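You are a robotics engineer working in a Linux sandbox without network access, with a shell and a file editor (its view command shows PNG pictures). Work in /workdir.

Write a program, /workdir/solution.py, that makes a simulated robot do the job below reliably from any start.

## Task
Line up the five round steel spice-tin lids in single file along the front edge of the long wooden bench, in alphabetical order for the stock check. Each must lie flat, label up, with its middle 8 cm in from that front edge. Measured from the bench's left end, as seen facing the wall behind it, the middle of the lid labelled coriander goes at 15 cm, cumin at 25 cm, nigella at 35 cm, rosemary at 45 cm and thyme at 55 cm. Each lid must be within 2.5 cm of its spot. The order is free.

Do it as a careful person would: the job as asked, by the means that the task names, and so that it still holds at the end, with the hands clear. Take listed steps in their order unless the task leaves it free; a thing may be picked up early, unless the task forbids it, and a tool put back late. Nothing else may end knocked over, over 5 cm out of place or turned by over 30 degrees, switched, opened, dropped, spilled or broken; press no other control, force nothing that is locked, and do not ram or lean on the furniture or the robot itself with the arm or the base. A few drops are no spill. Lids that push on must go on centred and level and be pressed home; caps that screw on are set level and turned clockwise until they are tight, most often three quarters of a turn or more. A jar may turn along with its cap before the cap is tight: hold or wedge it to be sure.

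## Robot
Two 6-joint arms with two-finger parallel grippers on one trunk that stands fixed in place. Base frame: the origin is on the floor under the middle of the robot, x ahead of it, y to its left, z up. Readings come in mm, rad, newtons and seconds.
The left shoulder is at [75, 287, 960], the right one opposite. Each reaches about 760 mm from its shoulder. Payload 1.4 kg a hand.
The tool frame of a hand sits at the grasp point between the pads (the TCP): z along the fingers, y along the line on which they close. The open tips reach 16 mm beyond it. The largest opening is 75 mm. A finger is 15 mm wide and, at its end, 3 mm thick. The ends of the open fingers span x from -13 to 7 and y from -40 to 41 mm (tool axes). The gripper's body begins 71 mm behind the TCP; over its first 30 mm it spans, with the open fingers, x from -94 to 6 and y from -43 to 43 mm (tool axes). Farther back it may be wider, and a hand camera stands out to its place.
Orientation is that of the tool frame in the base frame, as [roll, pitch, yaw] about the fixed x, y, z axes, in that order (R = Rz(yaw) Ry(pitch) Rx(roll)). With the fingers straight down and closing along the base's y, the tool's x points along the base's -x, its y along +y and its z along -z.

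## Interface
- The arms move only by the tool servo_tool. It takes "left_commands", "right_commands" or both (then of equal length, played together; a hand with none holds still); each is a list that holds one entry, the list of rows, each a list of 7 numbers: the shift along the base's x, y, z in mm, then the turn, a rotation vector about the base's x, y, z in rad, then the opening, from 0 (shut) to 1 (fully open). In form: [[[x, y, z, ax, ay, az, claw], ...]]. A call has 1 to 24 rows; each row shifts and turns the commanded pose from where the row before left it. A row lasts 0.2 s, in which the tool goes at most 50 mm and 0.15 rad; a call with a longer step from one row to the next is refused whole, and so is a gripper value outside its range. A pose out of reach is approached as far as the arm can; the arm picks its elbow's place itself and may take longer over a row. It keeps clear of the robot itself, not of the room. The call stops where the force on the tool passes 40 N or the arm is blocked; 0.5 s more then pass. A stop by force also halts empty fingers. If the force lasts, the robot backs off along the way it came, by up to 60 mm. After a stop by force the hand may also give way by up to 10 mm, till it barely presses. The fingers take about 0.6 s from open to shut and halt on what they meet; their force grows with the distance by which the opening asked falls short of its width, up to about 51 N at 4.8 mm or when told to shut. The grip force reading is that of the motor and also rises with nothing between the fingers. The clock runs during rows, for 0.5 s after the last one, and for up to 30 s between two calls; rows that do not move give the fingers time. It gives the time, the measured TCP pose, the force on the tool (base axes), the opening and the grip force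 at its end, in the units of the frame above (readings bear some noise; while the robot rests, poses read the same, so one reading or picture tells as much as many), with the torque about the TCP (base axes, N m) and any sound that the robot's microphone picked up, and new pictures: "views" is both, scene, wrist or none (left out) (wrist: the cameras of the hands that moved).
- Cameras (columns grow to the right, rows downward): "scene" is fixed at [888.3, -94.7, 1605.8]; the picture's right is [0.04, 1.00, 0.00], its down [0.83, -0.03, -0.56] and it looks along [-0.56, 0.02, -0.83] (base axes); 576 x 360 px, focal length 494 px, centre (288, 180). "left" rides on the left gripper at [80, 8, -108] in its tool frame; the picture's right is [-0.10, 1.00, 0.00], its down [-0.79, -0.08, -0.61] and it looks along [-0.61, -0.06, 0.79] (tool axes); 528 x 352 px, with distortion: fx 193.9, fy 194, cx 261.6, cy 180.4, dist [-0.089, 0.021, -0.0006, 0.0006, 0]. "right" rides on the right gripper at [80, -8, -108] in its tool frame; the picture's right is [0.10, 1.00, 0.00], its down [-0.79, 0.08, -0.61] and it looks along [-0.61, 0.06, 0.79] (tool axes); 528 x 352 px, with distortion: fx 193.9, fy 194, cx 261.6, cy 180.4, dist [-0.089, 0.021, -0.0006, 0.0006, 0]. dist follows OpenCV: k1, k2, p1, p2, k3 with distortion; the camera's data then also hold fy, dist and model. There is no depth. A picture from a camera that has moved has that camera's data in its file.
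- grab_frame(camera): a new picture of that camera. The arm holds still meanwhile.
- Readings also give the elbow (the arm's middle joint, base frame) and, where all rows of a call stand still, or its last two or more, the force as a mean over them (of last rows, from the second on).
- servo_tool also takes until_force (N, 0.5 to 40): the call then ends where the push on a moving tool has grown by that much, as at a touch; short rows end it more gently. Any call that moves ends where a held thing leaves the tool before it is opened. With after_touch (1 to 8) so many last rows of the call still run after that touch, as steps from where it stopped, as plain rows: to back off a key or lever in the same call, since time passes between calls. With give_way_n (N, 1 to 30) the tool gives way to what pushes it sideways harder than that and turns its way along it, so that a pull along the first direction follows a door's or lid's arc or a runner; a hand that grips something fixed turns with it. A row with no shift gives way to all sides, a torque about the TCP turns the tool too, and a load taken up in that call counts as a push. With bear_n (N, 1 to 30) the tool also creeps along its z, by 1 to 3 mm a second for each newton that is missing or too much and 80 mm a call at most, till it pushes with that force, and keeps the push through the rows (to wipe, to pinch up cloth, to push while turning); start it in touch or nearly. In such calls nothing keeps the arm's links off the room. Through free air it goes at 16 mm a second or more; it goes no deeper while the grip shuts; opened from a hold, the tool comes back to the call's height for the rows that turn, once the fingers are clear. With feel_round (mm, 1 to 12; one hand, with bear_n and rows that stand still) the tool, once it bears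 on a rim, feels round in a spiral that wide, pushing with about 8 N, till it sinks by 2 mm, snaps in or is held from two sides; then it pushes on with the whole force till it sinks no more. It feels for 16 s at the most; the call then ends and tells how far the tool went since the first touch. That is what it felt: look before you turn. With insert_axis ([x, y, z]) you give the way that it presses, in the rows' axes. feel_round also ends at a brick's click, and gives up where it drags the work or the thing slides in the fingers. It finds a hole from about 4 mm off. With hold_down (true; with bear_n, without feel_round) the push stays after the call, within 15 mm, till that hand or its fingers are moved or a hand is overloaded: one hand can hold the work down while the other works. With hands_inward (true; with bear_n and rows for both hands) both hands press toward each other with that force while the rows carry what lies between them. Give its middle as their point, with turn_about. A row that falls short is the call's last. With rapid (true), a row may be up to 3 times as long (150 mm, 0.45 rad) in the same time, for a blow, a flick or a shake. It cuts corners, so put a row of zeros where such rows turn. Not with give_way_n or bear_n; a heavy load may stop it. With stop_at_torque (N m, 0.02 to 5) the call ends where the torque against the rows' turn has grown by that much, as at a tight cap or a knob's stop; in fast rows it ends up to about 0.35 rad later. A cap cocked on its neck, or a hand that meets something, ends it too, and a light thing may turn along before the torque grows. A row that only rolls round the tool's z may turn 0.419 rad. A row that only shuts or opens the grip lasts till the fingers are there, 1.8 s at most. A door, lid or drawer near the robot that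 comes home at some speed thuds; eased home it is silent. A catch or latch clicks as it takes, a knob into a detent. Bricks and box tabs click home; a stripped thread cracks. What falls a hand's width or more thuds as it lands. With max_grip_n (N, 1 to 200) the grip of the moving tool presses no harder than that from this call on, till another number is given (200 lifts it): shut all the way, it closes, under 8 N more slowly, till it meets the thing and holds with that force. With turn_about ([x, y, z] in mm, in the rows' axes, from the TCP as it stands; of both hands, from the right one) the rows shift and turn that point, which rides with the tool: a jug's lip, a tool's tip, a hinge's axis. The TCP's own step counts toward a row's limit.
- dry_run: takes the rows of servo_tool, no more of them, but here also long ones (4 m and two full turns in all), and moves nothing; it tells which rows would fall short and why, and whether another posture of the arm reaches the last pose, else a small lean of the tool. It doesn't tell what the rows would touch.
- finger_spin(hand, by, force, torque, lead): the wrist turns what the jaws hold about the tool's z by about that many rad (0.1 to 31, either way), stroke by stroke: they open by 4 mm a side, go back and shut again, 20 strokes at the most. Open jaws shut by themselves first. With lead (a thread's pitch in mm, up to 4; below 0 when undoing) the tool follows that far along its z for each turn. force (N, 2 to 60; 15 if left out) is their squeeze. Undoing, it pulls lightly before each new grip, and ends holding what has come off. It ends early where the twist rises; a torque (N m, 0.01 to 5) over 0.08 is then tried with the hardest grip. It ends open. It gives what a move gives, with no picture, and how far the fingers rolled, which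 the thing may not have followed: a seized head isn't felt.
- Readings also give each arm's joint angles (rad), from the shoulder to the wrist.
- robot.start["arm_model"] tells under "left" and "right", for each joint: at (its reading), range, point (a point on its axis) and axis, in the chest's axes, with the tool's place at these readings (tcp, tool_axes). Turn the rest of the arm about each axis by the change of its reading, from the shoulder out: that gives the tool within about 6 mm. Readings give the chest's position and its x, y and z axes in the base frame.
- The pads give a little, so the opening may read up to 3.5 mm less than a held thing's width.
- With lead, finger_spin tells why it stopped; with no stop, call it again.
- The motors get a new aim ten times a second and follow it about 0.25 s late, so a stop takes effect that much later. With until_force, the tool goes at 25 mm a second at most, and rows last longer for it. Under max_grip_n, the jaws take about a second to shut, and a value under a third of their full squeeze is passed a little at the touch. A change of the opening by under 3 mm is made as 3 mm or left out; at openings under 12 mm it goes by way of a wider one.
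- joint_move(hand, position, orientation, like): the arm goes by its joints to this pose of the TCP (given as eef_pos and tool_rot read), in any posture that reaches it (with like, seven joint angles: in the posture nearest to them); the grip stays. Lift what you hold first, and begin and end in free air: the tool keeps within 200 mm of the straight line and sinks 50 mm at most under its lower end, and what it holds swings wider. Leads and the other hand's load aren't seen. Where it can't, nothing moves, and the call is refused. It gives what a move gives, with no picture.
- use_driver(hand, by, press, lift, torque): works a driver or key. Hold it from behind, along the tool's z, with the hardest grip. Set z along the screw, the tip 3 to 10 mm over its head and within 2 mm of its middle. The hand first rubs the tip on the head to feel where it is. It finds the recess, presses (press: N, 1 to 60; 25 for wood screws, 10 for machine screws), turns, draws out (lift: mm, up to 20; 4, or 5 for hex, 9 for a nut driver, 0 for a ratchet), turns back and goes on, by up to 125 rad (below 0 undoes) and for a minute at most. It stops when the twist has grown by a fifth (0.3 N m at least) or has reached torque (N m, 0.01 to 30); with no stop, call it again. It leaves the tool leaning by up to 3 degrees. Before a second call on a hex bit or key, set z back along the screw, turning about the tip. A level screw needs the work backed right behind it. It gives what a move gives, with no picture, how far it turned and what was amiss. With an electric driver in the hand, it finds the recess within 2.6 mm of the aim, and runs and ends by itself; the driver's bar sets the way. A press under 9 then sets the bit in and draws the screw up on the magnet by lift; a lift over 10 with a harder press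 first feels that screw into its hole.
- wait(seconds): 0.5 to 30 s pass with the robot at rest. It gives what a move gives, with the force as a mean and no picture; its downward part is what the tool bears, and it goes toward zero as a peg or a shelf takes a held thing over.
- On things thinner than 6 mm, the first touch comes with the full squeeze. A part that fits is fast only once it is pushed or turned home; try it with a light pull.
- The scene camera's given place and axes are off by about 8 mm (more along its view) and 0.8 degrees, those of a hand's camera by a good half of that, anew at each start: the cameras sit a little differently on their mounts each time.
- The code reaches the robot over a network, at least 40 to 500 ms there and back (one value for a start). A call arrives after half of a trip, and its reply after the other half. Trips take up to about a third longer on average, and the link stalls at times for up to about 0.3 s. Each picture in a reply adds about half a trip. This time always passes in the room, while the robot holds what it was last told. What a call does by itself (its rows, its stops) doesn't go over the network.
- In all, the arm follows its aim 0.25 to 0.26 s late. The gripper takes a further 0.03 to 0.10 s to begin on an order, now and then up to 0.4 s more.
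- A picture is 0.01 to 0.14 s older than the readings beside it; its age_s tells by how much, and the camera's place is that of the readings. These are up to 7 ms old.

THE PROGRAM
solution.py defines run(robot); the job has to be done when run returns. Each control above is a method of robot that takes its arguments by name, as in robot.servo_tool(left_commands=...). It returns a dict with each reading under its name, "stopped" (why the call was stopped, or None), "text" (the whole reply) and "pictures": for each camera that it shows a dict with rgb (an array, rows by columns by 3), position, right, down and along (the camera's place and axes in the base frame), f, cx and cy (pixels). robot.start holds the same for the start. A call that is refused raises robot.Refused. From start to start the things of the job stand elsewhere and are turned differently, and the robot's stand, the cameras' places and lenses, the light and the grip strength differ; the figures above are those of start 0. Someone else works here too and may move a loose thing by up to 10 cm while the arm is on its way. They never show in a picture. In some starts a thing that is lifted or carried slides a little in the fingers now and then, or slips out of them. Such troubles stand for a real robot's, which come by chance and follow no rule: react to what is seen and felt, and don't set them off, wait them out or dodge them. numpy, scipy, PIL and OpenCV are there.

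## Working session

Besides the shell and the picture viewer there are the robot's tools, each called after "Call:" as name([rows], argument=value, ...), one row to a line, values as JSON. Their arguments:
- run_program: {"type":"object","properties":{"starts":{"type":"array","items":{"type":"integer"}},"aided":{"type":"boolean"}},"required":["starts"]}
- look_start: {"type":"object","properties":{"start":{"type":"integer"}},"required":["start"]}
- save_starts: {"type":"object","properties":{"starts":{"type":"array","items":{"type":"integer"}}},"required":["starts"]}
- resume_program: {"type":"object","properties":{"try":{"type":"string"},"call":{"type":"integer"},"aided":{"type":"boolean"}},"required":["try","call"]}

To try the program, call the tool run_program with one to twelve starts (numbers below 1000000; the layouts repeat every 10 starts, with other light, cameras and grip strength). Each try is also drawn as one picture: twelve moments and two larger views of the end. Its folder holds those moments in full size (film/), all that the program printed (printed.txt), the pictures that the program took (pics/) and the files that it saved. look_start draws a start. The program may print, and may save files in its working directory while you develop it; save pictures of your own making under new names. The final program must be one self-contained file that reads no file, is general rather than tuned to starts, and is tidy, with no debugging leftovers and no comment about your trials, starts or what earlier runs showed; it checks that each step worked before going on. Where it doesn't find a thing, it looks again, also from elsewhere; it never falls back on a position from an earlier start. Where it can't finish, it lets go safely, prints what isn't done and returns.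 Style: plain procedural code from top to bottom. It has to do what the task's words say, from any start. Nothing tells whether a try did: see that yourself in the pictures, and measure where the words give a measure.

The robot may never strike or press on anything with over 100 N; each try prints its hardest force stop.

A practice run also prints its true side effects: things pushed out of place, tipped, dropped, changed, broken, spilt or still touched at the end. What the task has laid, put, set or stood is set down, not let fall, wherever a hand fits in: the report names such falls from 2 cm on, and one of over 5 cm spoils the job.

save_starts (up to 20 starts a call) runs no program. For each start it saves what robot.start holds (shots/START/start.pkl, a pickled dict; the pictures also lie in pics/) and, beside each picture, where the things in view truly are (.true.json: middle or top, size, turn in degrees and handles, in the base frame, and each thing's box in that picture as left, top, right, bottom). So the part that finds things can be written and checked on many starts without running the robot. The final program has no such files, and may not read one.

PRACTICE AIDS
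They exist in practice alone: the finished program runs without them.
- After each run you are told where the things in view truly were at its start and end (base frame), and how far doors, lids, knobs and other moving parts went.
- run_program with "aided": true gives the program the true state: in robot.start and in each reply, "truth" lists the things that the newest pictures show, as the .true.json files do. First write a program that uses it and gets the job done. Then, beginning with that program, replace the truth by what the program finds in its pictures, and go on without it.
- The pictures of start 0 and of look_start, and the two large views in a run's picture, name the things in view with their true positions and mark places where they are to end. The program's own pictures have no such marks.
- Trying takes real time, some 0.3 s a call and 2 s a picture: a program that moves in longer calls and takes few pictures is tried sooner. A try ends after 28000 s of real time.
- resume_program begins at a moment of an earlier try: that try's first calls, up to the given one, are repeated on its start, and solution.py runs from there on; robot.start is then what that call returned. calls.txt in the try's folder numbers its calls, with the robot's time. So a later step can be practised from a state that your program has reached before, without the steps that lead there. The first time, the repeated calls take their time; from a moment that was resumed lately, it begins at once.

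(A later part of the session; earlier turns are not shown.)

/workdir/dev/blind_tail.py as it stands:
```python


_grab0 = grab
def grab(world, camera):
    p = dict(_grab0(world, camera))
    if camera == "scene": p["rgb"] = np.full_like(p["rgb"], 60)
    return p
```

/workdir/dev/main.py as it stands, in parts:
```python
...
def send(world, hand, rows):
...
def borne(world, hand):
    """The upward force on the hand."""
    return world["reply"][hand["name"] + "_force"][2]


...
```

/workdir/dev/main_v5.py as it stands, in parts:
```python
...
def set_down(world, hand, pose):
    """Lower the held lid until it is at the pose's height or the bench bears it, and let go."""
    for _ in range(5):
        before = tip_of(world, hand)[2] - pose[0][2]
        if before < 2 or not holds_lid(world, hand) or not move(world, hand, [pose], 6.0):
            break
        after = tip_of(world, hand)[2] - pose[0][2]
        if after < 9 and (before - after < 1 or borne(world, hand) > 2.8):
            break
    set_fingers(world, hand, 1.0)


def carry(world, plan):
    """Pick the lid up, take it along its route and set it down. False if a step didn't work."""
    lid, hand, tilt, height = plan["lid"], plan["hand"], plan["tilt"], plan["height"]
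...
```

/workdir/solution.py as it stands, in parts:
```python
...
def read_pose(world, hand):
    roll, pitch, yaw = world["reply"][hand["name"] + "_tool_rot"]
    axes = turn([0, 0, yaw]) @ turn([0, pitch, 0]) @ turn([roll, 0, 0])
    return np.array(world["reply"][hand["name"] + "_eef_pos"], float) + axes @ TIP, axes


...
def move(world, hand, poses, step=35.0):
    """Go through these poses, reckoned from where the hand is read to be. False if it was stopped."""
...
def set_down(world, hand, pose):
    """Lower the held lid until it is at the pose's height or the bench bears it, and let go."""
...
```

```bash
cd /workdir && cat -n dev/main.py | sed -n 760,1067p; cat dev/build.py
```

```text
   760	    """
   761	    if measure is None:
   762	        return None
   763	    found += [measure] * (1 if "links" in view and len(view["links"]) < 2 else 2)
   764	    group = [other for other in found if np.max(np.abs(other - measure)) < 14]
   765	    return np.mean(group, axis=0) if len(group) > 2 else None
   766	
   767	
   768	def find_front_edge(world, places):
   769	    """Look along the front edge till the pictures agree on it: a point on it and its frame, or None."""
   770	    found = []
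   771	    agreed(found, world["first"], front_edge(world["first"], world["top"], places))
   772	    for hand, back in itertools.product(world["hands"], (70, 20, 110)):
   773	        side = np.sign(hand["base"][1])
   774	        xy = np.array([places[:, 0].min() - back, side * max(np.max(side * places[:, 1]) - 40, 0)])
   775	        view = look_from(world, hand, xy, 120, -side, 0.15)
   776	        xs = agreed(found, view, front_edge(view, world["top"], places))
   777	        if xs is not None:
   778	            angle = np.arctan2(xs[0] - xs[1], EDGE_SPAN)
   779	            return np.array([xs.mean(), 0.0]), np.array([direction(angle), direction(angle + np.pi / 2)])
   780	    return None
   781	
   782	
   783	def find_corner(world, view, places):
   784	    """Find the front edge, then look toward the left end till the pictures agree on that too."""
   785	    edge = find_front_edge(world, places)
   786	    if edge is None:
   787	        return False
   788	    origin, frame = edge
   789	    start = np.median((places - origin) @ frame[1])
   790	    found = []
   791	    agreed(found, world["first"], left_end(world["first"], world["top"], origin, frame, start))
   792	    end = agreed(found, view, left_end(view, world["top"], origin, frame, start))
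   793	    for shift in (0, 120, 240, 60, 180, 300):
   794	        if end is None:
   795	            aside = np.clip(found[-1] - 220 + shift / 4 if found else start + 150 + shift, 100, 600)
   796	            view = look_from(world, world["hands"][0], origin + [100, aside] @ frame, 110, angle_of(frame[0]), 0.25)
   797	            end = agreed(found, view, left_end(view, world["top"], origin, frame, start))
   798	    if end is not None:
   799	        world.update(corner=origin + end * frame[1], frame=frame)
   800	    return end is not None
   801	
   802	
   803	def take_bearings(world):
   804	    """Set up the map: the bench's height from the lids' size, both hands' errors, and the bench's corner."""
   805	    first = world["first"] = first_look(world)
   806	    if first is None:
   807	        return False
   808	    world["top"] = fit_views([first], [], world["top"], 100.0)
   809	    find_lids(first, world["top"])
   810	    world["lids"] = anchor_lids(first)
   811	    if not world["lids"]:
   812	        return False
   813	    places = np.array([lid["xy"] for lid in world["lids"]])
   814	    xs, ys = places.T
   815	    views = []
   816	    for hand, y in zip(world["hands"][::-1], (np.clip(ys.min() + 80, -450, 0), np.clip(ys.max() - 60, 0, 450))):
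   817	        for before, height in ((90, 115), (30, 80)):
   818	            views.append(look_from(world, hand, np.array([np.median(xs) - before, y]), height, 0.0, 0.3))
   819	    for view in views:
   820	        view["hand"]["errors"] = []
   821	        expect_camera(view, np.zeros(3), view["hand"]["twist"], WIDE_SLACK)
   822	    world["top"] = fit_views([first] + views, [link for view in views for link in view["links"]], world["top"], 30.0)
   823	    world["lids"] = []
   824	    for view in [first] + views:
   825	        find_lids(view, world["top"])
   826	        note_lids(world, view)
   827	        if view.get("links"):
   828	            learn_errors(view)
   829	    return find_corner(world, views[-1], places)
   830	
   831	
   832	# ---------------------------------------------------------------- planning a move
   833	
   834	def spot_of(world, lid):
   835	    return on_bench(world, SPOTS[lid["name"]], INSET)
   836	
   837	
   838	def places_of_others(world, lid):
   839	    return [other["xy"] for other in world["lids"] if other is not lid]
   840	
   841	
   842	def overlaps(world, lid):
   843	    """Whether the lid lies partly on or under another."""
   844	    return gap(lid["xy"], places_of_others(world, lid)) < 2 * LID_RADIUS - 5
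   845	
   846	
   847	def is_placed(world, lid, allowed):
   848	    return norm(lid["xy"] - spot_of(world, lid)) < allowed and not overlaps(world, lid)
   849	
   850	
   851	def best_grip(world, hand, xy, others, prefer=0.0):
   852	    """(cost, heading, tilt) of the best way to have the fingers round a lid there, or None."""
   853	    ways = []
   854	    for slant in np.radians(np.arange(-60, 61, 10)):
   855	        heading = bearing(hand, xy) + slant
   856	        tilt = least_tilt(world, hand, xy, GRIP_HEIGHT, heading, LEAST_TILT)
   857	        if tilt is not None:
   858	            frame = np.array([direction(heading), direction(heading + np.pi / 2)])
   859	            low_parts = grid([-25.0, -10.0, 0.0, 12.0], [-43.0, 43.0])
   860	            if tilt > CAMERA_LOW_TILT:
   861	                low_parts = np.vstack([low_parts, grid([-165.0, -140.0], [-25.0, 25.0])])
   862	            room = gap(xy + low_parts @ frame, others) - LID_RADIUS
   863	            lean = 100 * (tilt - LEAST_TILT) + 500 * max(tilt - CAMERA_LOW_TILT, 0)
   864	            ways.append((20 * abs(slant - prefer) + lean + 6 * max(10 - room, 0), heading, tilt))
   865	    return min(ways, default=None)
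   866	
   867	
   868	def best_route(world, hand, start, end, others, tilt):
   869	    """(cost, waypoints, height) of a way for the held lid: low and round the others, at worst over them."""
   870	    vias = [on_bench(world, along, inset) for along in range(75, 800, 25) for inset in range(60, 200, 20)]
   871	    nodes = np.array([start, end] + [via for via in vias if gap(via, others) > PASSING + 1
   872	                                     and reaches(hand, stance(world, via, LOW_CARRY, bearing(hand, via), tilt))])
   873	    legs = nodes[None] - nodes[:, None]
   874	    room = np.full(legs.shape[:2], np.inf)
   875	    for other in others:
   876	        part = np.clip(np.sum((other - nodes[:, None]) * legs, -1) / (norm(legs) ** 2 + 1e-9), 0, 1)
   877	        room = np.minimum(room, norm(nodes[:, None] + part[..., None] * legs - other))
   878	    clear = room > np.minimum(np.minimum.outer(room.diagonal(), room.diagonal()) - 1, PASSING)
   879	    weights = np.where(clear, 1 + 0.1 * norm(legs) + np.maximum(PASSING + 12 - room, 0), np.inf)
   880	    costs, following = dijkstra(weights, indices=1, return_predecessors=True)
   881	    if np.isinf(costs[0]):
   882	        return OVERHEAD_COST, [end], HIGH_CARRY
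   883	    route = [following[0]]
   884	    while route[-1] != 1:
   885	        route.append(following[route[-1]])
   886	    return costs[0] - 0.1 * norm(end - start), nodes[route], LOW_CARRY
   887	
   888	
   889	def plan_carry(world, start, end, others, fails):
   890	    """The best way for either hand to carry a lid from start to end; its cost is endless if there is none.
   891	
   892	    fails lists the hands that have just tried in vain, so that the next try is a different one.
   893	    """
   894	    plans = [{"cost": np.inf}]
   895	    for hand in world["hands"] if gap(end, others) > TOO_CLOSE else []:
   896	        pick = best_grip(world, hand, start, others, (0.0, 0.0, 0.35, -0.35)[len(fails) % 4])
   897	        put = pick and best_grip(world, hand, end, others)
   898	        if put:
   899	            tilt = max(pick[2], put[2])
   900	            cost, route, height = best_route(world, hand, start, end, others, tilt)
   901	            cost += pick[0] + put[0] + 0.01 * norm(start - hand["base"][:2]) + 20 * fails.count(hand["name"])
   902	            plans.append({"cost": cost, "hand": hand, "tilt": tilt, "headings": (pick[1], put[1]),
   903	                          "route": route, "height": height})
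   904	    return min(plans, key=lambda plan: plan["cost"])
   905	
   906	
   907	def plan_relays(world, lid, waiting):
   908	    """Ways to put the lid down at a spare place, which frees another's spot or suits the other hand."""
   909	    spot, others = spot_of(world, lid), places_of_others(world, lid)
   910	    wanted = [spot_of(world, other) for other in waiting if other is not lid]
   911	    barred = gap(spot, others) <= TOO_CLOSE
   912	    if barred and gap(lid["xy"], wanted) > TOO_CLOSE and not overlaps(world, lid):
   913	        return []
   914	    plans = []
   915	    for along, inset in itertools.product(range(150, 700, 100), (INSET, INSET + 95)):
   916	        spare = on_bench(world, along, inset)
   917	        if gap(spare, others + wanted + [spot, lid["xy"]]) > PASSING + 10:
   918	            plan = plan_carry(world, lid["xy"], spare, others, world["fails"][lid["name"]])
   919	            onward = plan_carry(world, spare, spot, [] if barred else others, [])
   920	            plans.append(dict(plan, lid=lid, cost=plan["cost"] + RELAY_COST + onward["cost"]))
   921	    return plans
   922	
   923	
   924	def plan_move(world, waiting):
   925	    """The easiest next move, straight to a lid's spot or by way of a spare place. None if there is none."""
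   926	    plans = [dict(plan_carry(world, lid["xy"], spot_of(world, lid), places_of_others(world, lid),
   927	                             world["fails"][lid["name"]]), lid=lid) for lid in waiting]
   928	    if all(plan["cost"] > RELAY_COST for plan in plans):
   929	        plans += [plan for lid in waiting for plan in plan_relays(world, lid, waiting)]
   930	    return min((plan for plan in plans if plan["cost"] < np.inf), key=lambda plan: plan["cost"], default=None)
   931	
   932	
   933	# ---------------------------------------------------------------- carrying a lid
   934	
   935	def line_up(world, hand, lid, heading, tilt):
   936	    """Come down before the lid by sight till the open fingers are in line with it."""
   937	    ahead, sideways = direction(heading), direction(heading + np.pi / 2)
   938	    planned = lid["xy"]
   939	    if not go_out(world, hand, stance(world, planned - 42 * ahead, 62, heading, tilt)):
   940	        return False
   941	    for look in range(6):
   942	        note_lids(world, hand_view(world, hand))
   943	        if lid["seen"] != world["looks"] or norm(lid["xy"] - planned) > 15:
   944	            return False
   945	        if look > 0 and abs((tip_of(world, hand)[:2] - lid["xy"]) @ sideways) < 1.3 + 0.3 * look:
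   946	            return True
   947	        hover = stance(world, lid["xy"] - 26 * ahead, 25, heading, tilt)
   948	        if not (move(world, hand, [hover], 12.0) and settle(world, hand, hover, (4, 0.8, 4), 5)):
   949	            return False
   950	    return False
   951	
   952	
   953	def pick_up(world, hand, lid, heading, tilt):
   954	    """Bring the fingers round the lid, just clear of the bench, and shut them, if all still lies as planned."""
   955	    places = [known["xy"] for known in world["lids"]]
   956	    if not line_up(world, hand, lid, heading, tilt):
   957	        return False
   958	    if len(world["fails"][lid["name"]]) < 2 and have_shifted(world, places):
   959	        return False
   960	    height = GRIP_HEIGHT
   961	    for margin in (2.0, 0.0, 0.0, 0.0, 0.0):
   962	        grip = stance(world, lid["xy"] - 2 * direction(heading), height, heading, tilt)
   963	        if not move(world, hand, [(grip[0] + [0, 0, margin], grip[1])], 5.5):
   964	            return False
   965	        if tip_of(world, hand)[2] > world["top"] + LID_HEIGHT - 4:
   966	            if borne(world, hand) > 10:
   967	                return False
   968	        elif borne(world, hand) > 4.5:
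   969	            height = GRIP_HEIGHT + 2.5
   970	        if is_at(world, hand, grip, (4, 2.5, 1.8)):
   971	            break
   972	    set_fingers(world, hand, 0.0)
   973	    return holds_lid(world, hand)
   974	
   975	
   976	def set_down(world, hand, pose):
   977	    """Lower the held lid until it is at the pose's height or the bench bears it, and let go."""
   978	    for _ in range(5):
   979	        before = tip_of(world, hand)[2] - pose[0][2]
   980	        if before < 2 or not holds_lid(world, hand) or not move(world, hand, [pose], 6.0):
   981	            break
   982	        after = tip_of(world, hand)[2] - pose[0][2]
   983	        if borne(world, hand) > 10 or after < 9 and (before - after < 1 or borne(world, hand) > 2.8):
   984	            break
   985	    set_fingers(world, hand, 1.0)
   986	
   987	
   988	def carry(world, plan):
   989	    """Pick the lid up, take it along its route and set it down. False if a step didn't work."""
   990	    lid, hand, tilt, height = plan["lid"], plan["hand"], plan["tilt"], plan["height"]
   991	    first, last = plan["headings"]
   992	    if not pick_up(world, hand, lid, first, tilt):
   993	        set_fingers(world, hand, 1.0)
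   994	        return False
   995	    gripped = tip_of(world, hand)
   996	    offset = (lid["xy"] - gripped[:2]) @ direction(first)
   997	    lifted = stance(world, gripped[:2], height, first, tilt)
   998	    route = [stance(world, xy - offset * direction(heading), height, heading, tilt)
   999	             for xy, heading in zip(plan["route"], np.linspace(first, last, len(plan["route"]) + 1)[1:])]
  1000	    arrived = (move(world, hand, [lifted], 8.0) and settle(world, hand, lifted, (9, 9, 4), 2) and holds_lid(world, hand)
  1001	               and move(world, hand, route, 18.0) and settle(world, hand, route[-1], (3, 2, 9), 3))
  1002	    arrived = arrived and holds_lid(world, hand)
  1003	    tip, axes = route[-1] if arrived else pose_of(world, hand)
  1004	    set_down(world, hand, (np.append(tip[:2], gripped[2] - 1.5), axes))
  1005	    lid.update(xy=tip_of(world, hand)[:2] + offset * direction(last), seen=0)
  1006	    return arrived
  1007	
  1008	
  1009	# ---------------------------------------------------------------- the job
  1010	
  1011	def misplaced(world):
  1012	    return [lid for lid in world["lids"]
  1013	            if not is_placed(world, lid, WELL_PLACED if world["moves"][lid["name"]] < 3 else ACCEPTABLE)]
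  1014	
  1015	
  1016	def line_up_lids(world):
  1017	    """Move lids till the row is right. Gives what isn't done, or None."""
  1018	    if not take_bearings(world):
  1019	        return "the lids and the bench's corner were not found; nothing was moved"
  1020	    proofread, expected = False, 0
  1021	    for _ in range(MAX_ROUNDS):
  1022	        survey(world)
  1023	        if len(world["lids"]) < expected:
  1024	            print("A lid is missing after it was set down; nothing more is moved.")
  1025	            break
  1026	        waiting = [lid for lid in misplaced(world) if lid["lead"] > SURE / 4]
  1027	        if waiting:
  1028	            plan = plan_move(world, waiting)
  1029	            if plan is None:
  1030	                break
  1031	            name = plan["lid"]["name"]
  1032	            if carry(world, plan):
  1033	                world["moves"][name] += 1
  1034	                world["fails"][name], expected = [], len(world["lids"])
  1035	            else:
  1036	                world["fails"][name].append(plan["hand"]["name"])
  1037	                expected = 0
  1038	        elif proofread:
  1039	            break
  1040	        else:
  1041	            for along in (200, 350, 500):
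  1042	                look_at(world, on_bench(world, along, INSET))
  1043	            proofread = True
  1044	    else:
  1045	        survey(world)
  1046	    placed = [lid["name"] for lid in world["lids"] if is_placed(world, lid, ACCEPTABLE) and lid["lead"] > SURE / 4]
  1047	    missing = [name for name in NAMES if name not in placed]
  1048	    return "not at their spots: " + ", ".join(missing) if missing else None
  1049	
  1050	
  1051	def run(robot):
  1052	    chest = np.array(robot.start["chest position"], float)
  1053	    hands = [{"name": name, "base": chest + np.array(robot.start["arm_model"][name]["point"][0]) * [1, 1, 0],
  1054	              "errors": [], "drift": np.zeros((2, 3)), "twist": np.eye(3), "opening": 1.0, "parked": False}
  1055	             for name in ("left", "right")]
  1056	    world = {"robot": robot, "reply": robot.start, "hands": hands, "lids": [], "looks": 0,
  1057	             "moves": dict.fromkeys(NAMES, 0), "fails": {name: [] for name in NAMES}}
  1058	    try:
  1059	        undone = line_up_lids(world)
  1060	    except (robot.Refused, ValueError, cv2.error) as trouble:
  1061	        undone = f"the row is unfinished, as a step failed ({trouble})"
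  1062	    for hand in hands:
  1063	        if hand["opening"] < 1:
  1064	            tip, axes = pose_of(world, hand)
  1065	            set_down(world, hand, (np.append(tip[:2], world["top"] + GRIP_HEIGHT), axes))
  1066	        park(world, hand)
  1067	    print("Not done: " + undone if undone else "Done: all five lids lie at their spots.")
import sys,pickle,cv2,numpy as np
T=pickle.load(open('/workdir/dev/TT.pkl','rb'));S=" .:-=+*#%@";L=['PRINTS = {']
for n in sorted(T):
    im=cv2.GaussianBlur(T[n].astype(np.float32),(0,0),.8)
    u=(np.arange(48)-23.5)*3.2+103.5;v=(np.arange(17)-8)*3.2+103.5
    w=1-cv2.remap(im,*[a.astype(np.float32) for a in np.meshgrid(u,v)],cv2.INTER_LINEAR)
    w=np.clip(np.round((w-.015)/(w.max()-.015)*9),0,9).astype(int)
    L.append(f'    "{n}": [');L+=['        "'+''.join(S[c] for c in r)+'",' for r in w];L.append('    ],')
L.append('}')
src=open('/workdir/dev/main.py').read().replace('#WORDS#','\n'.join(L))
open('/workdir/dev/sol.py','w').write(src)
open('/workdir/solution.py','w').write(src+(open('/workdir/dev/debug_tail.py').read() if 'debug' in sys.argv else '')+(open('/workdir/dev/fault_tail.py').read() if 'faults' in sys.argv else '')+(open('/workdir/dev/blind_tail.py').read() if 'blind' in sys.argv else ''))
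```

```bash
cd /workdir && python3 - <<'E'
p='dev/main.py';s=open(p).read()
old='''        if borne(world, hand) > 10 or after < 9 and (before - after < 1 or borne(world, hand) > 2.8):
            break
'''
new='''        if after < 9 and (before - after < 1 or borne(world, hand) > 2.8):
            break
        if borne(world, hand) > 5.5:
            # The lid hangs low and already rests: ease off, or the hand would spring down as it opens.
            send(world, hand, [[0, 0, after / 2, 0, 0, 0]] * 2)
            break
'''
assert old in s
open(p,'w').write(s.replace(old,new))
E
cp dev/main.py dev/main_v6.py; ls; ls runs 2>/dev/null | tail -5; cat dev/fault_tail.py; cat dev/blind_tail.py
```

```text
dev
pics
runs
shots
solution.py
start0
026_start145
026_start147
026_start148
026_start149
027_start139


import copy as _copy
_F = {"rng": None, "drops": 0, "shoves": 0, "busy": False}
_send0, _carry0, _bear0 = send, carry, take_bearings
def send(world, hand, rows):
    rng = _F["rng"]
    if rng is not None and not _F["busy"] and hand["opening"] == 0 and holds_lid(world, hand) and _F["drops"] < 2 and tip_of(world, hand)[2] > world["top"] + 12 and len(rows) > 5 and rng.random() < 0.4:
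        _F["drops"] += 1
        k = int(rng.integers(1, len(rows) - 1))
        part = [[float(v) for v in r] + [0.0] for r in rows[:k]] + [[float(v) for v in r] + [1.0] for r in rows[k:k + 2]]
        world["reply"] = world["robot"].servo_tool(**{hand["name"] + "_commands": [part[-24:]]})
        _p(_t(world), "FAULT drop at", tip_of(world, hand), world["reply"]["stopped"])
        _send0(world, hand, [np.zeros(6)] * 3)
        _p(_t(world), "   after drop width", world["reply"][hand["name"] + "_gripper_width"])
        return False
    return _send0(world, hand, rows)
def _secretly(world, lid, end):
    keep = world["lids"]; _F["busy"] = True
    world["lids"] = _copy.deepcopy(keep); twin = world["lids"][[l is lid for l in keep].index(True)]
    plan = dict(plan_carry(world, twin["xy"], end, places_of_others(world, twin), []), lid=twin)
    ok = plan["cost"] < np.inf and _carry0(world, plan)
    for h in world["hands"]: park(world, h)
    world["lids"] = keep; _F["busy"] = False
    _p(_t(world), "FAULT shove", lid.get("name"), lid["xy"], "->", end, ok)
    return ok
def carry(world, plan):
    rng = _F["rng"]
    if _F["shoves"] < 2 and rng.random() < 0.45:
        lid = plan["lid"] if rng.random() < 0.3 else world["lids"][int(rng.integers(len(world["lids"])))]
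        others = [l["xy"] for l in world["lids"] if l is not lid]
        for _ in range(200):
            end = lid["xy"] + rng.uniform(12, 100) * direction(rng.uniform(0, 6.283))
            if lid is not plan["lid"] and _ < 150 and gap(end, plan["route"]) > 60: continue
            inset, left = world["frame"] @ (end - world["corner"])
            if 40 < inset < 255 and left < -45 and gap(end, others) > 75 and plan_carry(world, lid["xy"], end, others, [])["cost"] < 60:
                _F["shoves"] += 1; _secretly(world, lid, end); break
    return _carry0(world, plan)
def take_bearings(world):
    r = _bear0(world)
    _F["rng"] = np.random.default_rng(int(abs(world["top"]) * 1e6) % 100000)
    if r and _F["rng"].random() < 0.4:
        survey(world)
        by = {l["name"]: l for l in world["lids"]}
        a = int(_F["rng"].integers(4))
        for n, m in ((NAMES[a], NAMES[a + 1]), (NAMES[a + 1], NAMES[a])):
            lid = next(l for l in world["lids"] if l["name"] == n)
            _secretly(world, lid, on_bench(world, SPOTS[m], INSET)); survey(world)
    return r


_grab0 = grab
def grab(world, camera):
    p = dict(_grab0(world, camera))
    if camera == "scene": p["rgb"] = np.full_like(p["rgb"], 60)
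    return p
```

```bash
cd /workdir && ls runs | awk -F_ '{a[$1]=a[$1]" "$2} END{for(k in a) print k, a[k]}' | sort | tail -8; grep -il "stop" runs/02[3467]*/printed.txt | head; for f in runs/02[3467]*/printed.txt; do grep -H -i "force on\|stopped\|STOP" $f | head -2; done | head -20
```

```text
013  start108 start120 start121 start123 start127 start128
014  start32 start33 start34 start35 start36 start37 start38 start39 start40 start41 start48 start50
022  start1024 start1047 start1052 start1103 start1107 start1109 start1112 start1115 start1118 start1122 start32 start36
023  start108 start120 start122 start126 start127 start128
024  start130 start131 start132 start134 start135 start136 start138 start139
025  start42 start43 start44 start45 start46 start47 start49 start51 start52 start53 start58 start60
026  start139 start140 start141 start142 start143 start144 start145 start147 start148 start149
027  start139
```

```bash
cd /workdir && ls runs/026_start139; grep -l "False" runs/026*/printed.txt; grep -i -c "stopped\|force" runs/026*/calls.txt; tail -20 runs/027_start139/printed.txt; cat dev/debug_tail.py | head -80
```

```text
calls.txt
debug.txt
film
film.png
pics
printed.txt
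solution.py
views.pkl
runs/026_start139/calls.txt:0
runs/026_start140/calls.txt:0
runs/026_start141/calls.txt:0
runs/026_start142/calls.txt:0
runs/026_start143/calls.txt:0
runs/026_start144/calls.txt:0
runs/026_start145/calls.txt:0
runs/026_start147/calls.txt:0
runs/026_start148/calls.txt:0
runs/026_start149/calls.txt:0
right_joint angles: [-0.78, 0.147, 0.0, 1.707, 1.314, 1.592, -0.028]
right_elbow: [102.0, -340.9, 1220.9]
left joints allow a turn about the tool's z of: [2.094, -2.094]
chest position: [-0.3, -0.2, 959.8]
chest axes: [[1.0, 0.0, 0.0004], [0.0, 1.0, 0.0001], [-0.0004, -0.0001, 1.0]]
time: 398.7
left_eef_pos: [443.6, 285.9, 838.1]
left_tool_rot: [3.1, 0.642, 3.048]
left_force: [-6.7, 0.1, 14.9]
left_mean force: [-7.04, -0.3, 14.29]
left_wrist_torque: [0.09, 0.15, 0.03]
left_gripper_width: 66.0
left_grasp_force: 21.1
left_joint angles: [0.047, 0.23, 0.0, 2.269, 0.0, 1.583, -0.038]
left_elbow: [140.2, 295.9, 1216.9]
right_eef_pos: [242.0, -486.5, 971.8]
right_tool_rot: [-3.121, -0.026, 2.389]
right_force: [-1.6, 1.8, -0.5]
right_mean force: [-1.36, 1.14, -0.61]
right_wrist_tor


import pickle as _pk, time as _time
np.set_printoptions(precision=1, suppress=True, linewidth=200)
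_log = open("debug.txt", "w"); _views = []; _W = {}
def _p(*a): print(*a, file=_log, flush=True)
def _wrap(name, after):
    f = globals()[name]
    def g(*a, **k):
        r = f(*a, **k); after(r, *a, **k); return r
    globals()[name] = g
def miss_of(w, l): return norm(l["xy"] - spot_of(w, l))
def _t(w): return "%5.1f" % w["reply"]["time"]
def _a_move(r, w, h, poses, *a):
    n = h["name"]; p = poses[-1]; s = p[1][:, 1]; F = np.array([np.cross(s, [0, 0, 1]), s, [0, 0, 1]])
    _p(_t(w), "   move", n[0], len(poses), p[0] - [0, 0, w["top"]], "err", F @ (tip_of(w, h) - p[0]), "F", w["reply"][n + "_force"], "w", w["reply"][n + "_gripper_width"], w["reply"]["stopped"] or "")
def _a_fing(r, w, h, o): _p(_t(w), "   fingers", o, w["reply"][h["name"] + "_gripper_width"], w["reply"][h["name"] + "_grasp_force"], "tip", tip_of(w, h) - [0, 0, w["top"]], w["reply"]["stopped"] or "")
def _desc(v): return " ".join("%s(%.0f,%.0f|%.2f %.2f %.2f)" % (NAMES[np.argmax(l["matches"])][:3], *l["xy"], l["sharpness"], l["matches"].max(), np.sort(l["matches"])[-2]) for l in v["lids"])
def _a_hv(v, w, h):
    _p(_t(w), "  view", h["name"][0], "links", len(v["links"]), "shift", shift_at(h, v["tip"]), "twist", np.degrees(turn_vector(h["twist"])), "tipcam", v["tip_in_camera"], _desc(v))
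    _views.append({k: x for k, x in v.items() if k in ("pos", "axes", "focal", "middle", "dist", "lids", "tip", "tool", "mount", "tip_in_camera")} | {"top": w["top"], "open": np.packbits(v["open"]), "name": h["name"], "t": w["reply"]["time"]})
def _a_sv(v, w): _p(_t(w), "  scene", _desc(v))
def _a_survey(r, w): _p(_t(w), "SURVEY", " ".join("%s(%.0f,%.0f miss %.0f lead %.1f)" % (l["name"][:3], *l["xy"], miss_of(w, l), l["lead"]) for l in w["lids"]))
def _a_plan(p, w, waiting): _p(_t(w), "PLAN", p and (p["lid"]["name"], p["hand"]["name"], round(p["cost"]), np.degrees([p["tilt"], *p["headings"]]), np.array(p["route"]).ravel(), p["height"]))
def _a_carry(r, w, p): _p(_t(w), "CARRY", p["lid"]["name"], r)
def _a_bear(r, w): _p(_t(w), "BEARINGS", r, "top", w.get("top"), "corner", w.get("corner"), "angle", "frame" in w and np.degrees(angle_of(w["frame"][0])))
for _n, _f in dict(move=_a_move, set_fingers=_a_fing, hand_view=_a_hv, scene_view=_a_sv, survey=_a_survey, plan_move=_a_plan, carry=_a_carry, take_bearings=_a_bear,
                   lock_on=lambda r, w, v: _p("  lock_on", len(v["lids"])), left_end=lambda r, *a: _p("  left_end", r), have_shifted=lambda r, *a: _p("  have_shifted", r), front_edge=lambda r, *a: _p("  front_edge", r), first_look=lambda v, w: _p("first", w.get("top"), v and _desc(v))).items(): _wrap(_n, _f)
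_run = run
def run(robot):
    try: _run(robot)
    finally: _pk.dump(_views, open("views.pkl", "wb"))
```

```bash
cd /workdir && python3 dev/build.py debug faults && python3 -c "import ast;ast.parse(open('solution.py').read())" && echo ok
```

```text
ok
```

Call:
run_program(starts=[139,140,141,143,146,148], aided=true)

```text
start 139: the program ran to its end; ended at 548 s after 214 calls; force stops 0; side effects: none; picture: runs/028_start139/film.png
truly, at the start (base frame, mm): coriander tin lid middle [530.0, -7.0, 827.0], turned 180.0 degrees; long bench top [480.0, -400.0, 820.0], turned 180.0 degrees; cumin tin lid middle [570.0, 103.0, 827.0], turned 180.0 degrees; nigella tin lid middle [530.0, -177.0, 827.0], turned 180.0 degrees; rosemary tin lid middle [590.0, -92.0, 827.0], turned 180.0 degrees; thyme tin lid middle [540.0, -297.0, 827.0], turned 180.0 degrees
truly, at the end (base frame, mm): coriander tin lid middle [432.0, 280.0, 827.0], turned -131.0 degrees; long bench top [480.0, -400.0, 820.0], turned 180.0 degrees; cumin tin lid middle [429.0, 182.0, 827.0], turned -178.0 degrees; nigella tin lid middle [429.0, 79.0, 827.0], turned -158.0 degrees; rosemary tin lid middle [432.0, -19.0, 827.0], turned -164.0 degrees; thyme tin lid middle [432.0, -120.0, 827.0], turned -158.0 degrees
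Done: all five lids lie at their spots.

start 140: the program ran to its end; ended at 494 s after 198 calls; force stops 0; side effects: none; picture: runs/028_start140/film.png
truly, at the start (base frame, mm): coriander tin lid middle [530.0, -57.0, 827.0], turned 180.0 degrees; long bench top [480.0, -450.0, 820.0], turned 180.0 degrees; cumin tin lid middle [570.0, 53.0, 827.0], turned 180.0 degrees; nigella tin lid middle [530.0, -227.0, 827.0], turned 180.0 degrees; rosemary tin lid middle [590.0, -142.0, 827.0], turned 180.0 degrees; thyme tin lid middle [540.0, -347.0, 827.0], turned 180.0 degrees
truly, at the end (base frame, mm): coriander tin lid middle [430.0, 232.0, 827.0], turned -173.0 degrees; long bench top [480.0, -450.0, 820.0], turned 180.0 degrees; cumin tin lid middle [427.0, 133.0, 827.0], turned -178.0 degrees; nigella tin lid middle [431.0, 34.0, 827.0], turned -147.0 degrees; rosemary tin lid middle [430.0, -64.0, 827.0], turned -176.0 degrees; thyme tin lid middle [432.0, -162.0, 827.0], turned -155.0 degrees
Done: all five lids lie at their spots.

start 141: the program ran to its end; ended at 501 s after 196 calls; force stops 0; side effects: none; picture: runs/028_start141/film.png
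truly, at the start (base frame, mm): coriander tin lid middle [580.0, 79.0, 827.0], turned 180.0 degrees; long bench top [530.0, -450.0, 820.0], turned 180.0 degrees; cumin tin lid middle [620.0, 189.0, 827.0], turned 180.0 degrees; nigella tin lid middle [580.0, -91.0, 827.0], turned 180.0 degrees; rosemary tin lid middle [640.0, -6.0, 827.0], turned 180.0 degrees; thyme tin lid middle [590.0, -211.0, 827.0], turned 180.0 degrees
truly, at the end (base frame, mm): coriander tin lid middle [480.0, 230.0, 827.0], turned -172.0 degrees; long bench top [530.0, -450.0, 820.0], turned 180.0 degrees; cumin tin lid middle [480.0, 136.0, 827.0], turned 170.0 degrees; nigella tin lid middle [479.0, 34.0, 827.0], turned -159.0 degrees; rosemary tin lid middle [482.0, -64.0, 827.0], turned -177.0 degrees; thyme tin lid middle [480.0, -169.0, 827.0], turned -180.0 degrees
Done: all five lids lie at their spots.

start 143: the program ran to its end; ended at 646 s after 270 calls; force stops 0; side effects: none; picture: runs/028_start143/film.png
truly, at the start (base frame, mm): coriander tin lid middle [530.0, 193.0, 827.0], turned 180.0 degrees; long bench top [480.0, -400.0, 820.0], turned 180.0 degrees; cumin tin lid middle [570.0, 303.0, 827.0], turned 180.0 degrees; nigella tin lid middle [530.0, 23.0, 827.0], turned 180.0 degrees; rosemary tin lid middle [590.0, 108.0, 827.0], turned 180.0 degrees; thyme tin lid middle [540.0, -97.0, 827.0], turned 180.0 degrees
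truly, at the end (base frame, mm): coriander tin lid middle [431.0, 283.0, 827.0], turned 169.0 degrees; long bench top [480.0, -400.0, 820.0], turned 180.0 degrees; cumin tin lid middle [431.0, 179.0, 827.0], turned 160.0 degrees; nigella tin lid middle [432.0, 78.0, 827.0], turned 173.0 degrees; rosemary tin lid middle [432.0, -22.0, 827.0], turned 147.0 degrees; thyme tin lid middle [433.0, -123.0, 827.0], turned -177.0 degrees
Done: all five lids lie at their spots.

start 146: the program ran to its end; ended at 699 s after 297 calls; force stops 0; side effects: none; picture: runs/028_start146/film.png
truly, at the start (base frame, mm): coriander tin lid middle [580.0, 55.0, 827.0], turned 180.0 degrees; long bench top [530.0, -450.0, 820.0], turned 180.0 degrees; cumin tin lid middle [620.0, 165.0, 827.0], turned 180.0 degrees; nigella tin lid middle [580.0, -115.0, 827.0], turned 180.0 degrees; rosemary tin lid middle [640.0, -30.0, 827.0], turned 180.0 degrees; thyme tin lid middle [590.0, -235.0, 827.0], turned 180.0 degrees
truly, at the end (base frame, mm): coriander tin lid middle [483.0, 227.0, 827.0], turned -171.0 degrees; long bench top [530.0, -450.0, 820.0], turned 180.0 degrees; cumin tin lid middle [482.0, 127.0, 827.0], turned -148.0 degrees; nigella tin lid middle [479.0, 30.0, 827.0], turned 179.0 degrees; rosemary tin lid middle [480.0, -72.0, 827.0], turned -175.0 degrees; thyme tin lid middle [478.0, -172.0, 827.0], turned -171.0 degrees
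Done: all five lids lie at their spots.

start 148: the program ran to its end; ended at 492 s after 204 calls; force stops 0; side effects: none; picture: runs/028_start148/film.png
truly, at the start (base frame, mm): coriander tin lid middle [530.0, -125.0, 827.0], turned 180.0 degrees; long bench top [480.0, -500.0, 820.0], turned 180.0 degrees; cumin tin lid middle [570.0, -15.0, 827.0], turned 180.0 degrees; nigella tin lid middle [530.0, -295.0, 827.0], turned 180.0 degrees; rosemary tin lid middle [590.0, -210.0, 827.0], turned 180.0 degrees; thyme tin lid middle [540.0, -415.0, 827.0], turned 180.0 degrees
truly, at the end (base frame, mm): coriander tin lid middle [427.0, 185.0, 827.0], turned -158.0 degrees; long bench top [480.0, -500.0, 820.0], turned 180.0 degrees; cumin tin lid middle [432.0, 86.0, 827.0], turned -163.0 degrees; nigella tin lid middle [429.0, -21.0, 827.0], turned -149.0 degrees; rosemary tin lid middle [427.0, -119.0, 827.0], turned -163.0 degrees; thyme tin lid middle [430.0, -219.0, 827.0], turned -153.0 degrees
Done: all five lids lie at their spots.
```

```bash
cd /workdir && python3 - <<'E'
import glob,re
for f in sorted(glob.glob('runs/028_*/debug.txt')):
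    L=open(f).read().split('\n')
    for i,l in enumerate(L):
        if 'fingers 1.0' in l and 'move' in L[i-1]:
            m=re.search(r'err \[(.*?)\] F \[(.*?)\]',L[i-1])
            e=[float(x) for x in m.group(1).split()];F=[float(x) for x in m.group(2).replace(',',' ').split()]
            if e[2]>6 or F[2]>5.5:
                print(f);print('\n'.join(x[:170] for x in L[i-3:i+2]));print()
E
```

```text
runs/028_start140/debug.txt
376.8 FAULT drop at [493.1 -91.4 840. ] None
381.0    after drop width 0.0
381.0    move r 2 [429.9 -64.1  19. ] err [ 37.9 -57.2   8. ] F [2.4, -0.1, -0.6] w 0.0 
382.7    fingers 1.0 74.5 0.1 tip [492.6 -91.8  27. ] 
382.7 CARRY rosemary False

runs/028_start141/debug.txt
242.4 FAULT drop at [534.5 139.7 835.5] None
247.2    after drop width 0.0
247.2    move l 1 [476.7 233.3  19. ] err [ 71.5 -83.1   6.7] F [2.0, -1.2, -1.0] w 0.0 
249.0    fingers 1.0 74.9 0.1 tip [534.2 139.7  26. ] 
249.0 CARRY coriander False

runs/028_start143/debug.txt
416.1 FAULT drop at [504.9 -18.5 851.2] None
420.4    after drop width 0.0
420.4    move r 1 [520.2 -22.6  19. ] err [-9.7 10.5 13. ] F [-3.2, -1.7, 0.0] w 0.0 
422.2    fingers 1.0 74.9 0.1 tip [506.3 -18.9  31.4] 
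422.2 CARRY nigella False

runs/028_start146/debug.txt
333.5    move r 1 [609.  -76.5  19. ] err [ 0.7  0.3 -1.7] F [5.5, 2.5, 0.0] w 65.6 
335.0    move r 1 [609.  -76.5   3.5] err [-0.2  0.   4.7] F [4.0, 2.1, 0.4] w 65.6 
336.1    move r 1 [609.  -76.5   3.5] err [0.6 0.  6.3] F [-5.1, -2.4, 0.0] w 65.6 
338.5    fingers 1.0 75.0 0.0 tip [609.2 -75.4   9.9] 
338.5 CARRY rosemary True
```

```bash
cd /workdir && ls runs/027_start139; cat runs/027_start139/solution.py | head -30; head -c 1500 runs/027_start139/calls.txt; echo; grep -n "^39[0-9]\|^40[0-5]" runs/026_start139/debug.txt | cut -c1-200; awk '$0 ~ /39[0-9]\.|40[0-3]\./' runs/026_start139/calls.txt | cut -c1-200
```

```text
calls.txt
film
film.png
pics
printed.txt
solution.py
def run(robot):
    print(robot.start["text"][:900])
    robot.grab_frame(camera="scene"); robot.grab_frame(camera="left")
    print(robot.wait(seconds=0.5)["text"][:500])
1 0.1 s grab_frame
2 13.0 s servo_tool
3 15.2 s servo_tool
4 15.4 s grab_frame
5 28.0 s servo_tool
6 28.1 s grab_frame
7 34.1 s servo_tool
8 39.1 s servo_tool
9 39.2 s grab_frame
10 57.0 s servo_tool
11 57.1 s grab_frame
12 75.8 s servo_tool
13 75.9 s grab_frame
14 80.8 s servo_tool
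15 81.0 s grab_frame
16 85.0 s servo_tool
17 85.1 s grab_frame
18 91.9 s servo_tool
19 92.0 s grab_frame
20 100.2 s servo_tool
21 100.3 s grab_frame
22 104.3 s servo_tool
23 104.5 s grab_frame
24 106.7 s grab_frame
25 112.8 s servo_tool
26 113.9 s servo_tool
27 115.5 s servo_tool
28 116.7 s servo_tool
29 118.0 s servo_tool
30 119.2 s servo_tool
31 120.8 s servo_tool
32 125.5 s servo_tool
33 127.1 s servo_tool
34 131.9 s servo_tool
35 132.1 s grab_frame
36 141.6 s servo_tool
37 141.7 s grab_frame
38 144.6 s servo_tool
39 145.7 s servo_tool
40 146.7 s servo_tool
41 147.7 s servo_tool
42 147.8 s grab_frame
43 149.7 s servo_tool
44 150.8 s servo_tool
45 150.9 s grab_frame
46 152.0 s grab_frame
47 157.8 s servo_tool
48 159.2 s servo_tool
49 160.2 s servo_tool
50 161.3 s servo_tool
51 162.3 s servo_tool
52 163.9 s servo_tool
53 165.4 s servo_tool
54 166.6 s servo_tool
55 168.4 s servo_tool
56 169.5 s servo_tool
57 170.9 s servo_tool
58 172.2 s servo_tool
59 173.4 s servo_tool
60 178.2 s servo_tool
61 182.5 s servo_tool
62 182.6 s grab_frame
63 186.5 s servo_tool
64 186.6 s grab_frame
65 188.1 s grab_frame
66 192.9 s servo_tool
67 197.2 s servo_tool
68 197.3 s grab_frame
69 205.8 s servo_tool
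70 205.9 s 
198:392.6    move l 3 [428.6 284.9  19. ] err [ 1.3 -3.6  6. ] F [3.5, 0.0, 0.6] w 67.2 
199:393.7    move l 1 [428.6 284.9  19. ] err [1.1 0.4 5.4] F [-1.5, -0.1, 0.6] w 67.2 
200:395.8    move l 1 [428.6 284.9   1.8] err [10.7  0.5 13. ] F [-2.9, -0.7, 7.8] w 66.0 
201:397.2    move l 1 [428.6 284.9   1.8] err [10.6  0.4 11.9] F [-6.7, -0.9, 14.4] w 66.0 
202:398.1    fingers 1.0 75.0 0.1 tip [441.8 283.1  16.4] stopped in row 1 (left hand): the force on the tool passed its limit at 40 N (the readings are from after the stop); the commanded pose is now
203:398.1 CARRY coriander True
204:402.1    move l 6 [234.2 479.2 150. ] err [1.1 1.7 0.3] F [0.4, -0.5, 0.5] w 75.0 
205:402.1   scene cor(440,287|0.43 0.91 0.88) ros(588,-93|0.56 0.91 0.88) nig(527,-178|0.49 0.88 0.80) cum(429,184|0.43 0.85 0.78) thy(429,-113|0.43 0.85 0.78)
206:402.1 SURVEY cor(440,287 miss 11 lead 2.7) nig(527,-178 miss 281 lead 14.7) thy(429,-113 miss 2 lead 6.3) ros(588,-93 miss 178 lead 2.7) cum(429,184 miss 1 lead 6.0)
207:402.1 PLAN ('coriander', 'left', 5, array([32. , -1.9, -2.3]), array([429.5, 284.8]), 19.0)
158 392.6 s servo_tool
159 393.7 s servo_tool
160 395.8 s servo_tool
161 397.2 s servo_tool
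162 398.1 s servo_tool
163 402.1 s servo_tool
164 402.2 s grab_frame
```

```bash
cd /workdir && python3 dev/build.py && cat >> solution.py <<'E'


def run(robot):
    hand = {"name": "left", "errors": [], "drift": np.zeros((2, 3)), "twist": np.eye(3), "opening": 0.0}
    world = {"robot": robot, "reply": robot.start}
    s0 = send
    def s(world, hand, rows):
        r = s0(world, hand, rows); p = world["reply"]
        print(np.round(np.sum(rows, 0)[:3], 1), p["left_eef_pos"], p["left_force"], p["left_gripper_width"], p["stopped"]); return r
    globals()["send"] = s
    tip, axes = read_pose(world, hand)
    set_down(world, hand, (tip - [1.1, 0.4, 22.6], axes))
    tip, axes = read_pose(world, hand)
    move(world, hand, [(tip + [-12, 0, 30], axes), (tip + [-36, 0, 65], axes)])
E
```

```text
(no output)
```

Call:
resume_program(try="runs/026_start139", call=159, aided=true)

```text
start 139: the program ran to its end; ended at 399 s after 4 calls; force stops 0; side effects: none; picture: runs/029_start139/film.png
truly, at the start (base frame, mm): coriander tin lid middle [530.0, -7.0, 827.0], turned 180.0 degrees; long bench top [480.0, -400.0, 820.0], turned 180.0 degrees; cumin tin lid middle [570.0, 103.0, 827.0], turned 180.0 degrees; nigella tin lid middle [530.0, -177.0, 827.0], turned 180.0 degrees; rosemary tin lid middle [590.0, -92.0, 827.0], turned 180.0 degrees; thyme tin lid middle [540.0, -297.0, 827.0], turned 180.0 degrees
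truly, at the end (base frame, mm): coriander tin lid middle [444.0, 285.0, 827.0], turned -135.0 degrees; long bench top [480.0, -400.0, 820.0], turned 180.0 degrees; cumin tin lid middle [432.0, 182.0, 827.0], turned -170.0 degrees; nigella tin lid middle [530.0, -177.0, 827.0], turned 180.0 degrees; rosemary tin lid middle [590.0, -92.0, 827.0], turned 180.0 degrees; thyme tin lid middle [433.0, -113.0, 827.0], turned -153.0 degrees; white dough box lid middle [620.0, 107.0, 609.0], turned -90.0 degrees
[ -1.1  -0.4 -22.6] [443.6, 286.1, 839.8] [-2.3, 0.5, 8.8] 66.9 None
[ 0.   0.  14.1] [443.0, 286.5, 840.8] [-2.5, -0.5, -1.4] 66.9 None
[0. 0. 0.] [441.6, 286.8, 840.2] [2.0, -0.3, -0.6] 75.0 None
[-36.   0.  65.] [400.7, 287.6, 900.8] [1.5, -0.5, -1.2] 75.0 None
```

```bash
cd /workdir && python3 dev/build.py && python3 - <<'E'
import ast,collections
src=open('solution.py').read();t=ast.parse(src)
print('lines',src.count('\n'),'max len',max(map(len,src.split('\n'))))
for i,l in enumerate(src.split('\n'),1):
    if len(l)>120: print('long',i,len(l))
    if l!=l.rstrip(): print('trailing',i)
loads=collections.Counter(n.id for n in ast.walk(t) if isinstance(n,ast.Name) and isinstance(n.ctx,ast.Load))
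for n in t.body:
    names=[]
    if isinstance(n,ast.FunctionDef): names=[n.name]
    elif isinstance(n,ast.Assign): names=[x.id for x in n.targets]
    elif isinstance(n,(ast.Import,ast.ImportFrom)): names=[a.asname or a.name for a in n.names]
    for k in names:
        if not loads[k]: print('unused global',k)
for f in ast.walk(t):
    if isinstance(f,ast.FunctionDef):
        st={n.id for n in ast.walk(f) if isinstance(n,ast.Name) and isinstance(n.ctx,ast.Store)}|{a.arg for a in f.args.args}
        ld={n.id for n in ast.walk(f) if isinstance(n,ast.Name) and isinstance(n.ctx,ast.Load)}
        if st-ld-{'_'}: print('unused local',f.name,st-ld-{'_'})
E
grep -n "print(\|open(\|truth\|pickle\|import " solution.py; grep -n "#" solution.py | grep -v '^\S*\s*"' | cut -c1-140; sed -n 58,88p solution.py; md5sum solution.py
```

```text
lines 1167 max len 120
unused global run
7:import itertools
9:import cv2
10:import numpy as np
11:from scipy.ndimage import gaussian_filter1d
12:from scipy.optimize import least_squares
13:from scipy.sparse.csgraph import dijkstra
1124:            print("A lid is missing after it was set down; nothing more is moved.")
1167:    print("Not done: " + undone if undone else "Done: all five lids lie at their spots.")
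15:# The job: each lid's distance from the bench's left end, and the row's from the front edge.
25:RIM_GLOW = 0.22  # pixels by which a bright rim looks too wide
26:WOOD_SPREAD = 0.12  # how much paler than around the lids the wood may be elsewhere
27:EDGE_SPAN = 500.0  # length over which two pictures have to agree on the front edge
28:SURE = 1.0  # lead that the best reading of the labels needs over any other
30:# How far (mm, rad) a camera may lie from where it is expected: the scene's, and a hand's at first and later.
35:# The hand, in tool axes: the point between the fingertips' lowest corners, and the wrist.
48:# Carrying: the fingertips' heights, the least distances between lids' middles, and what awkward moves cost.
56:# In a hand picture: one fingertip's outline in pixels, and the gripper's in half tip spans.
60:# The printed words, one character for each DOT mm, from blank paper to full ink.
62:SHADES = " .:-=+*#%@"
167:# ---------------------------------------------------------------- geometry
200:# ---------------------------------------------------------------- pictures
252:# ---------------------------------------------------------------- finding lids
395:# ---------------------------------------------------------------- fitting cameras to the map
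543:# ---------------------------------------------------------------- finding the bench
614:# ---------------------------------------------------------------- moving
746:# ---------------------------------------------------------------- keeping track of the lids
828:# ---------------------------------------------------------------- taking bearings
928:# ---------------------------------------------------------------- planning a move
1029:# ---------------------------------------------------------------- carrying a lid
1082:            # The lid hangs low and already rests: ease off, or the hand would spring down as it opens.
1109:# ---------------------------------------------------------------- the job
GRIPPER = np.array([(0.8, 1.7), (0.85, 0.25), (0.95, -0.05), (1.08, -0.05), (1.45, 0.5), (2.8, 1.7), (2.6, 5)])

# The printed words, one character for each DOT mm, from blank paper to full ink.
DOT = 0.8
SHADES = " .:-=+*#%@"
PRINTS = {
    "coriander": [
        "                                                ",
        "                                                ",
        "                                                ",
        "                                                ",
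        "                 :-.              :=-           ",
        "                 =*:              -%=           ",
        "   .::. .:.  ..:.--  ::-....::  .:*@: .:. ..:.  ",
        "  :**+-=***--##*=*+.=**%+=#**%-:*+#%:-*#*-*##-  ",
        " .*#::=#*=#+=%*--#*-#=-%=+@==%=+*:*#-#***-%*:   ",
        " -%+  =#-:#*+#- -%++#:=#-*%.-%+#+.#*=@#=.:%-    ",
        " =%=  =#-=%+*#. =%=+#-*#:##:+%=#+-%+=%=  =%:    ",
        " :**=:-*+*+:+*. =#-=%###-*+.+*-*#*%=:**=:=*.    ",
        "  :=-. :=-. ::  :: .::..... .. .:..  .:.  .     ",
        "                                                ",
        "                                                ",
        "                                                ",
        "                                                ",
    ],
    "cumin": [
        "                                                ",
        "                                                ",
        "                                  -+:           ",
        "                                 .#%=           ",
        "                                  =+:           ",
eefa8ffd8ee7808479312fd9b6e4fa76  solution.py
```

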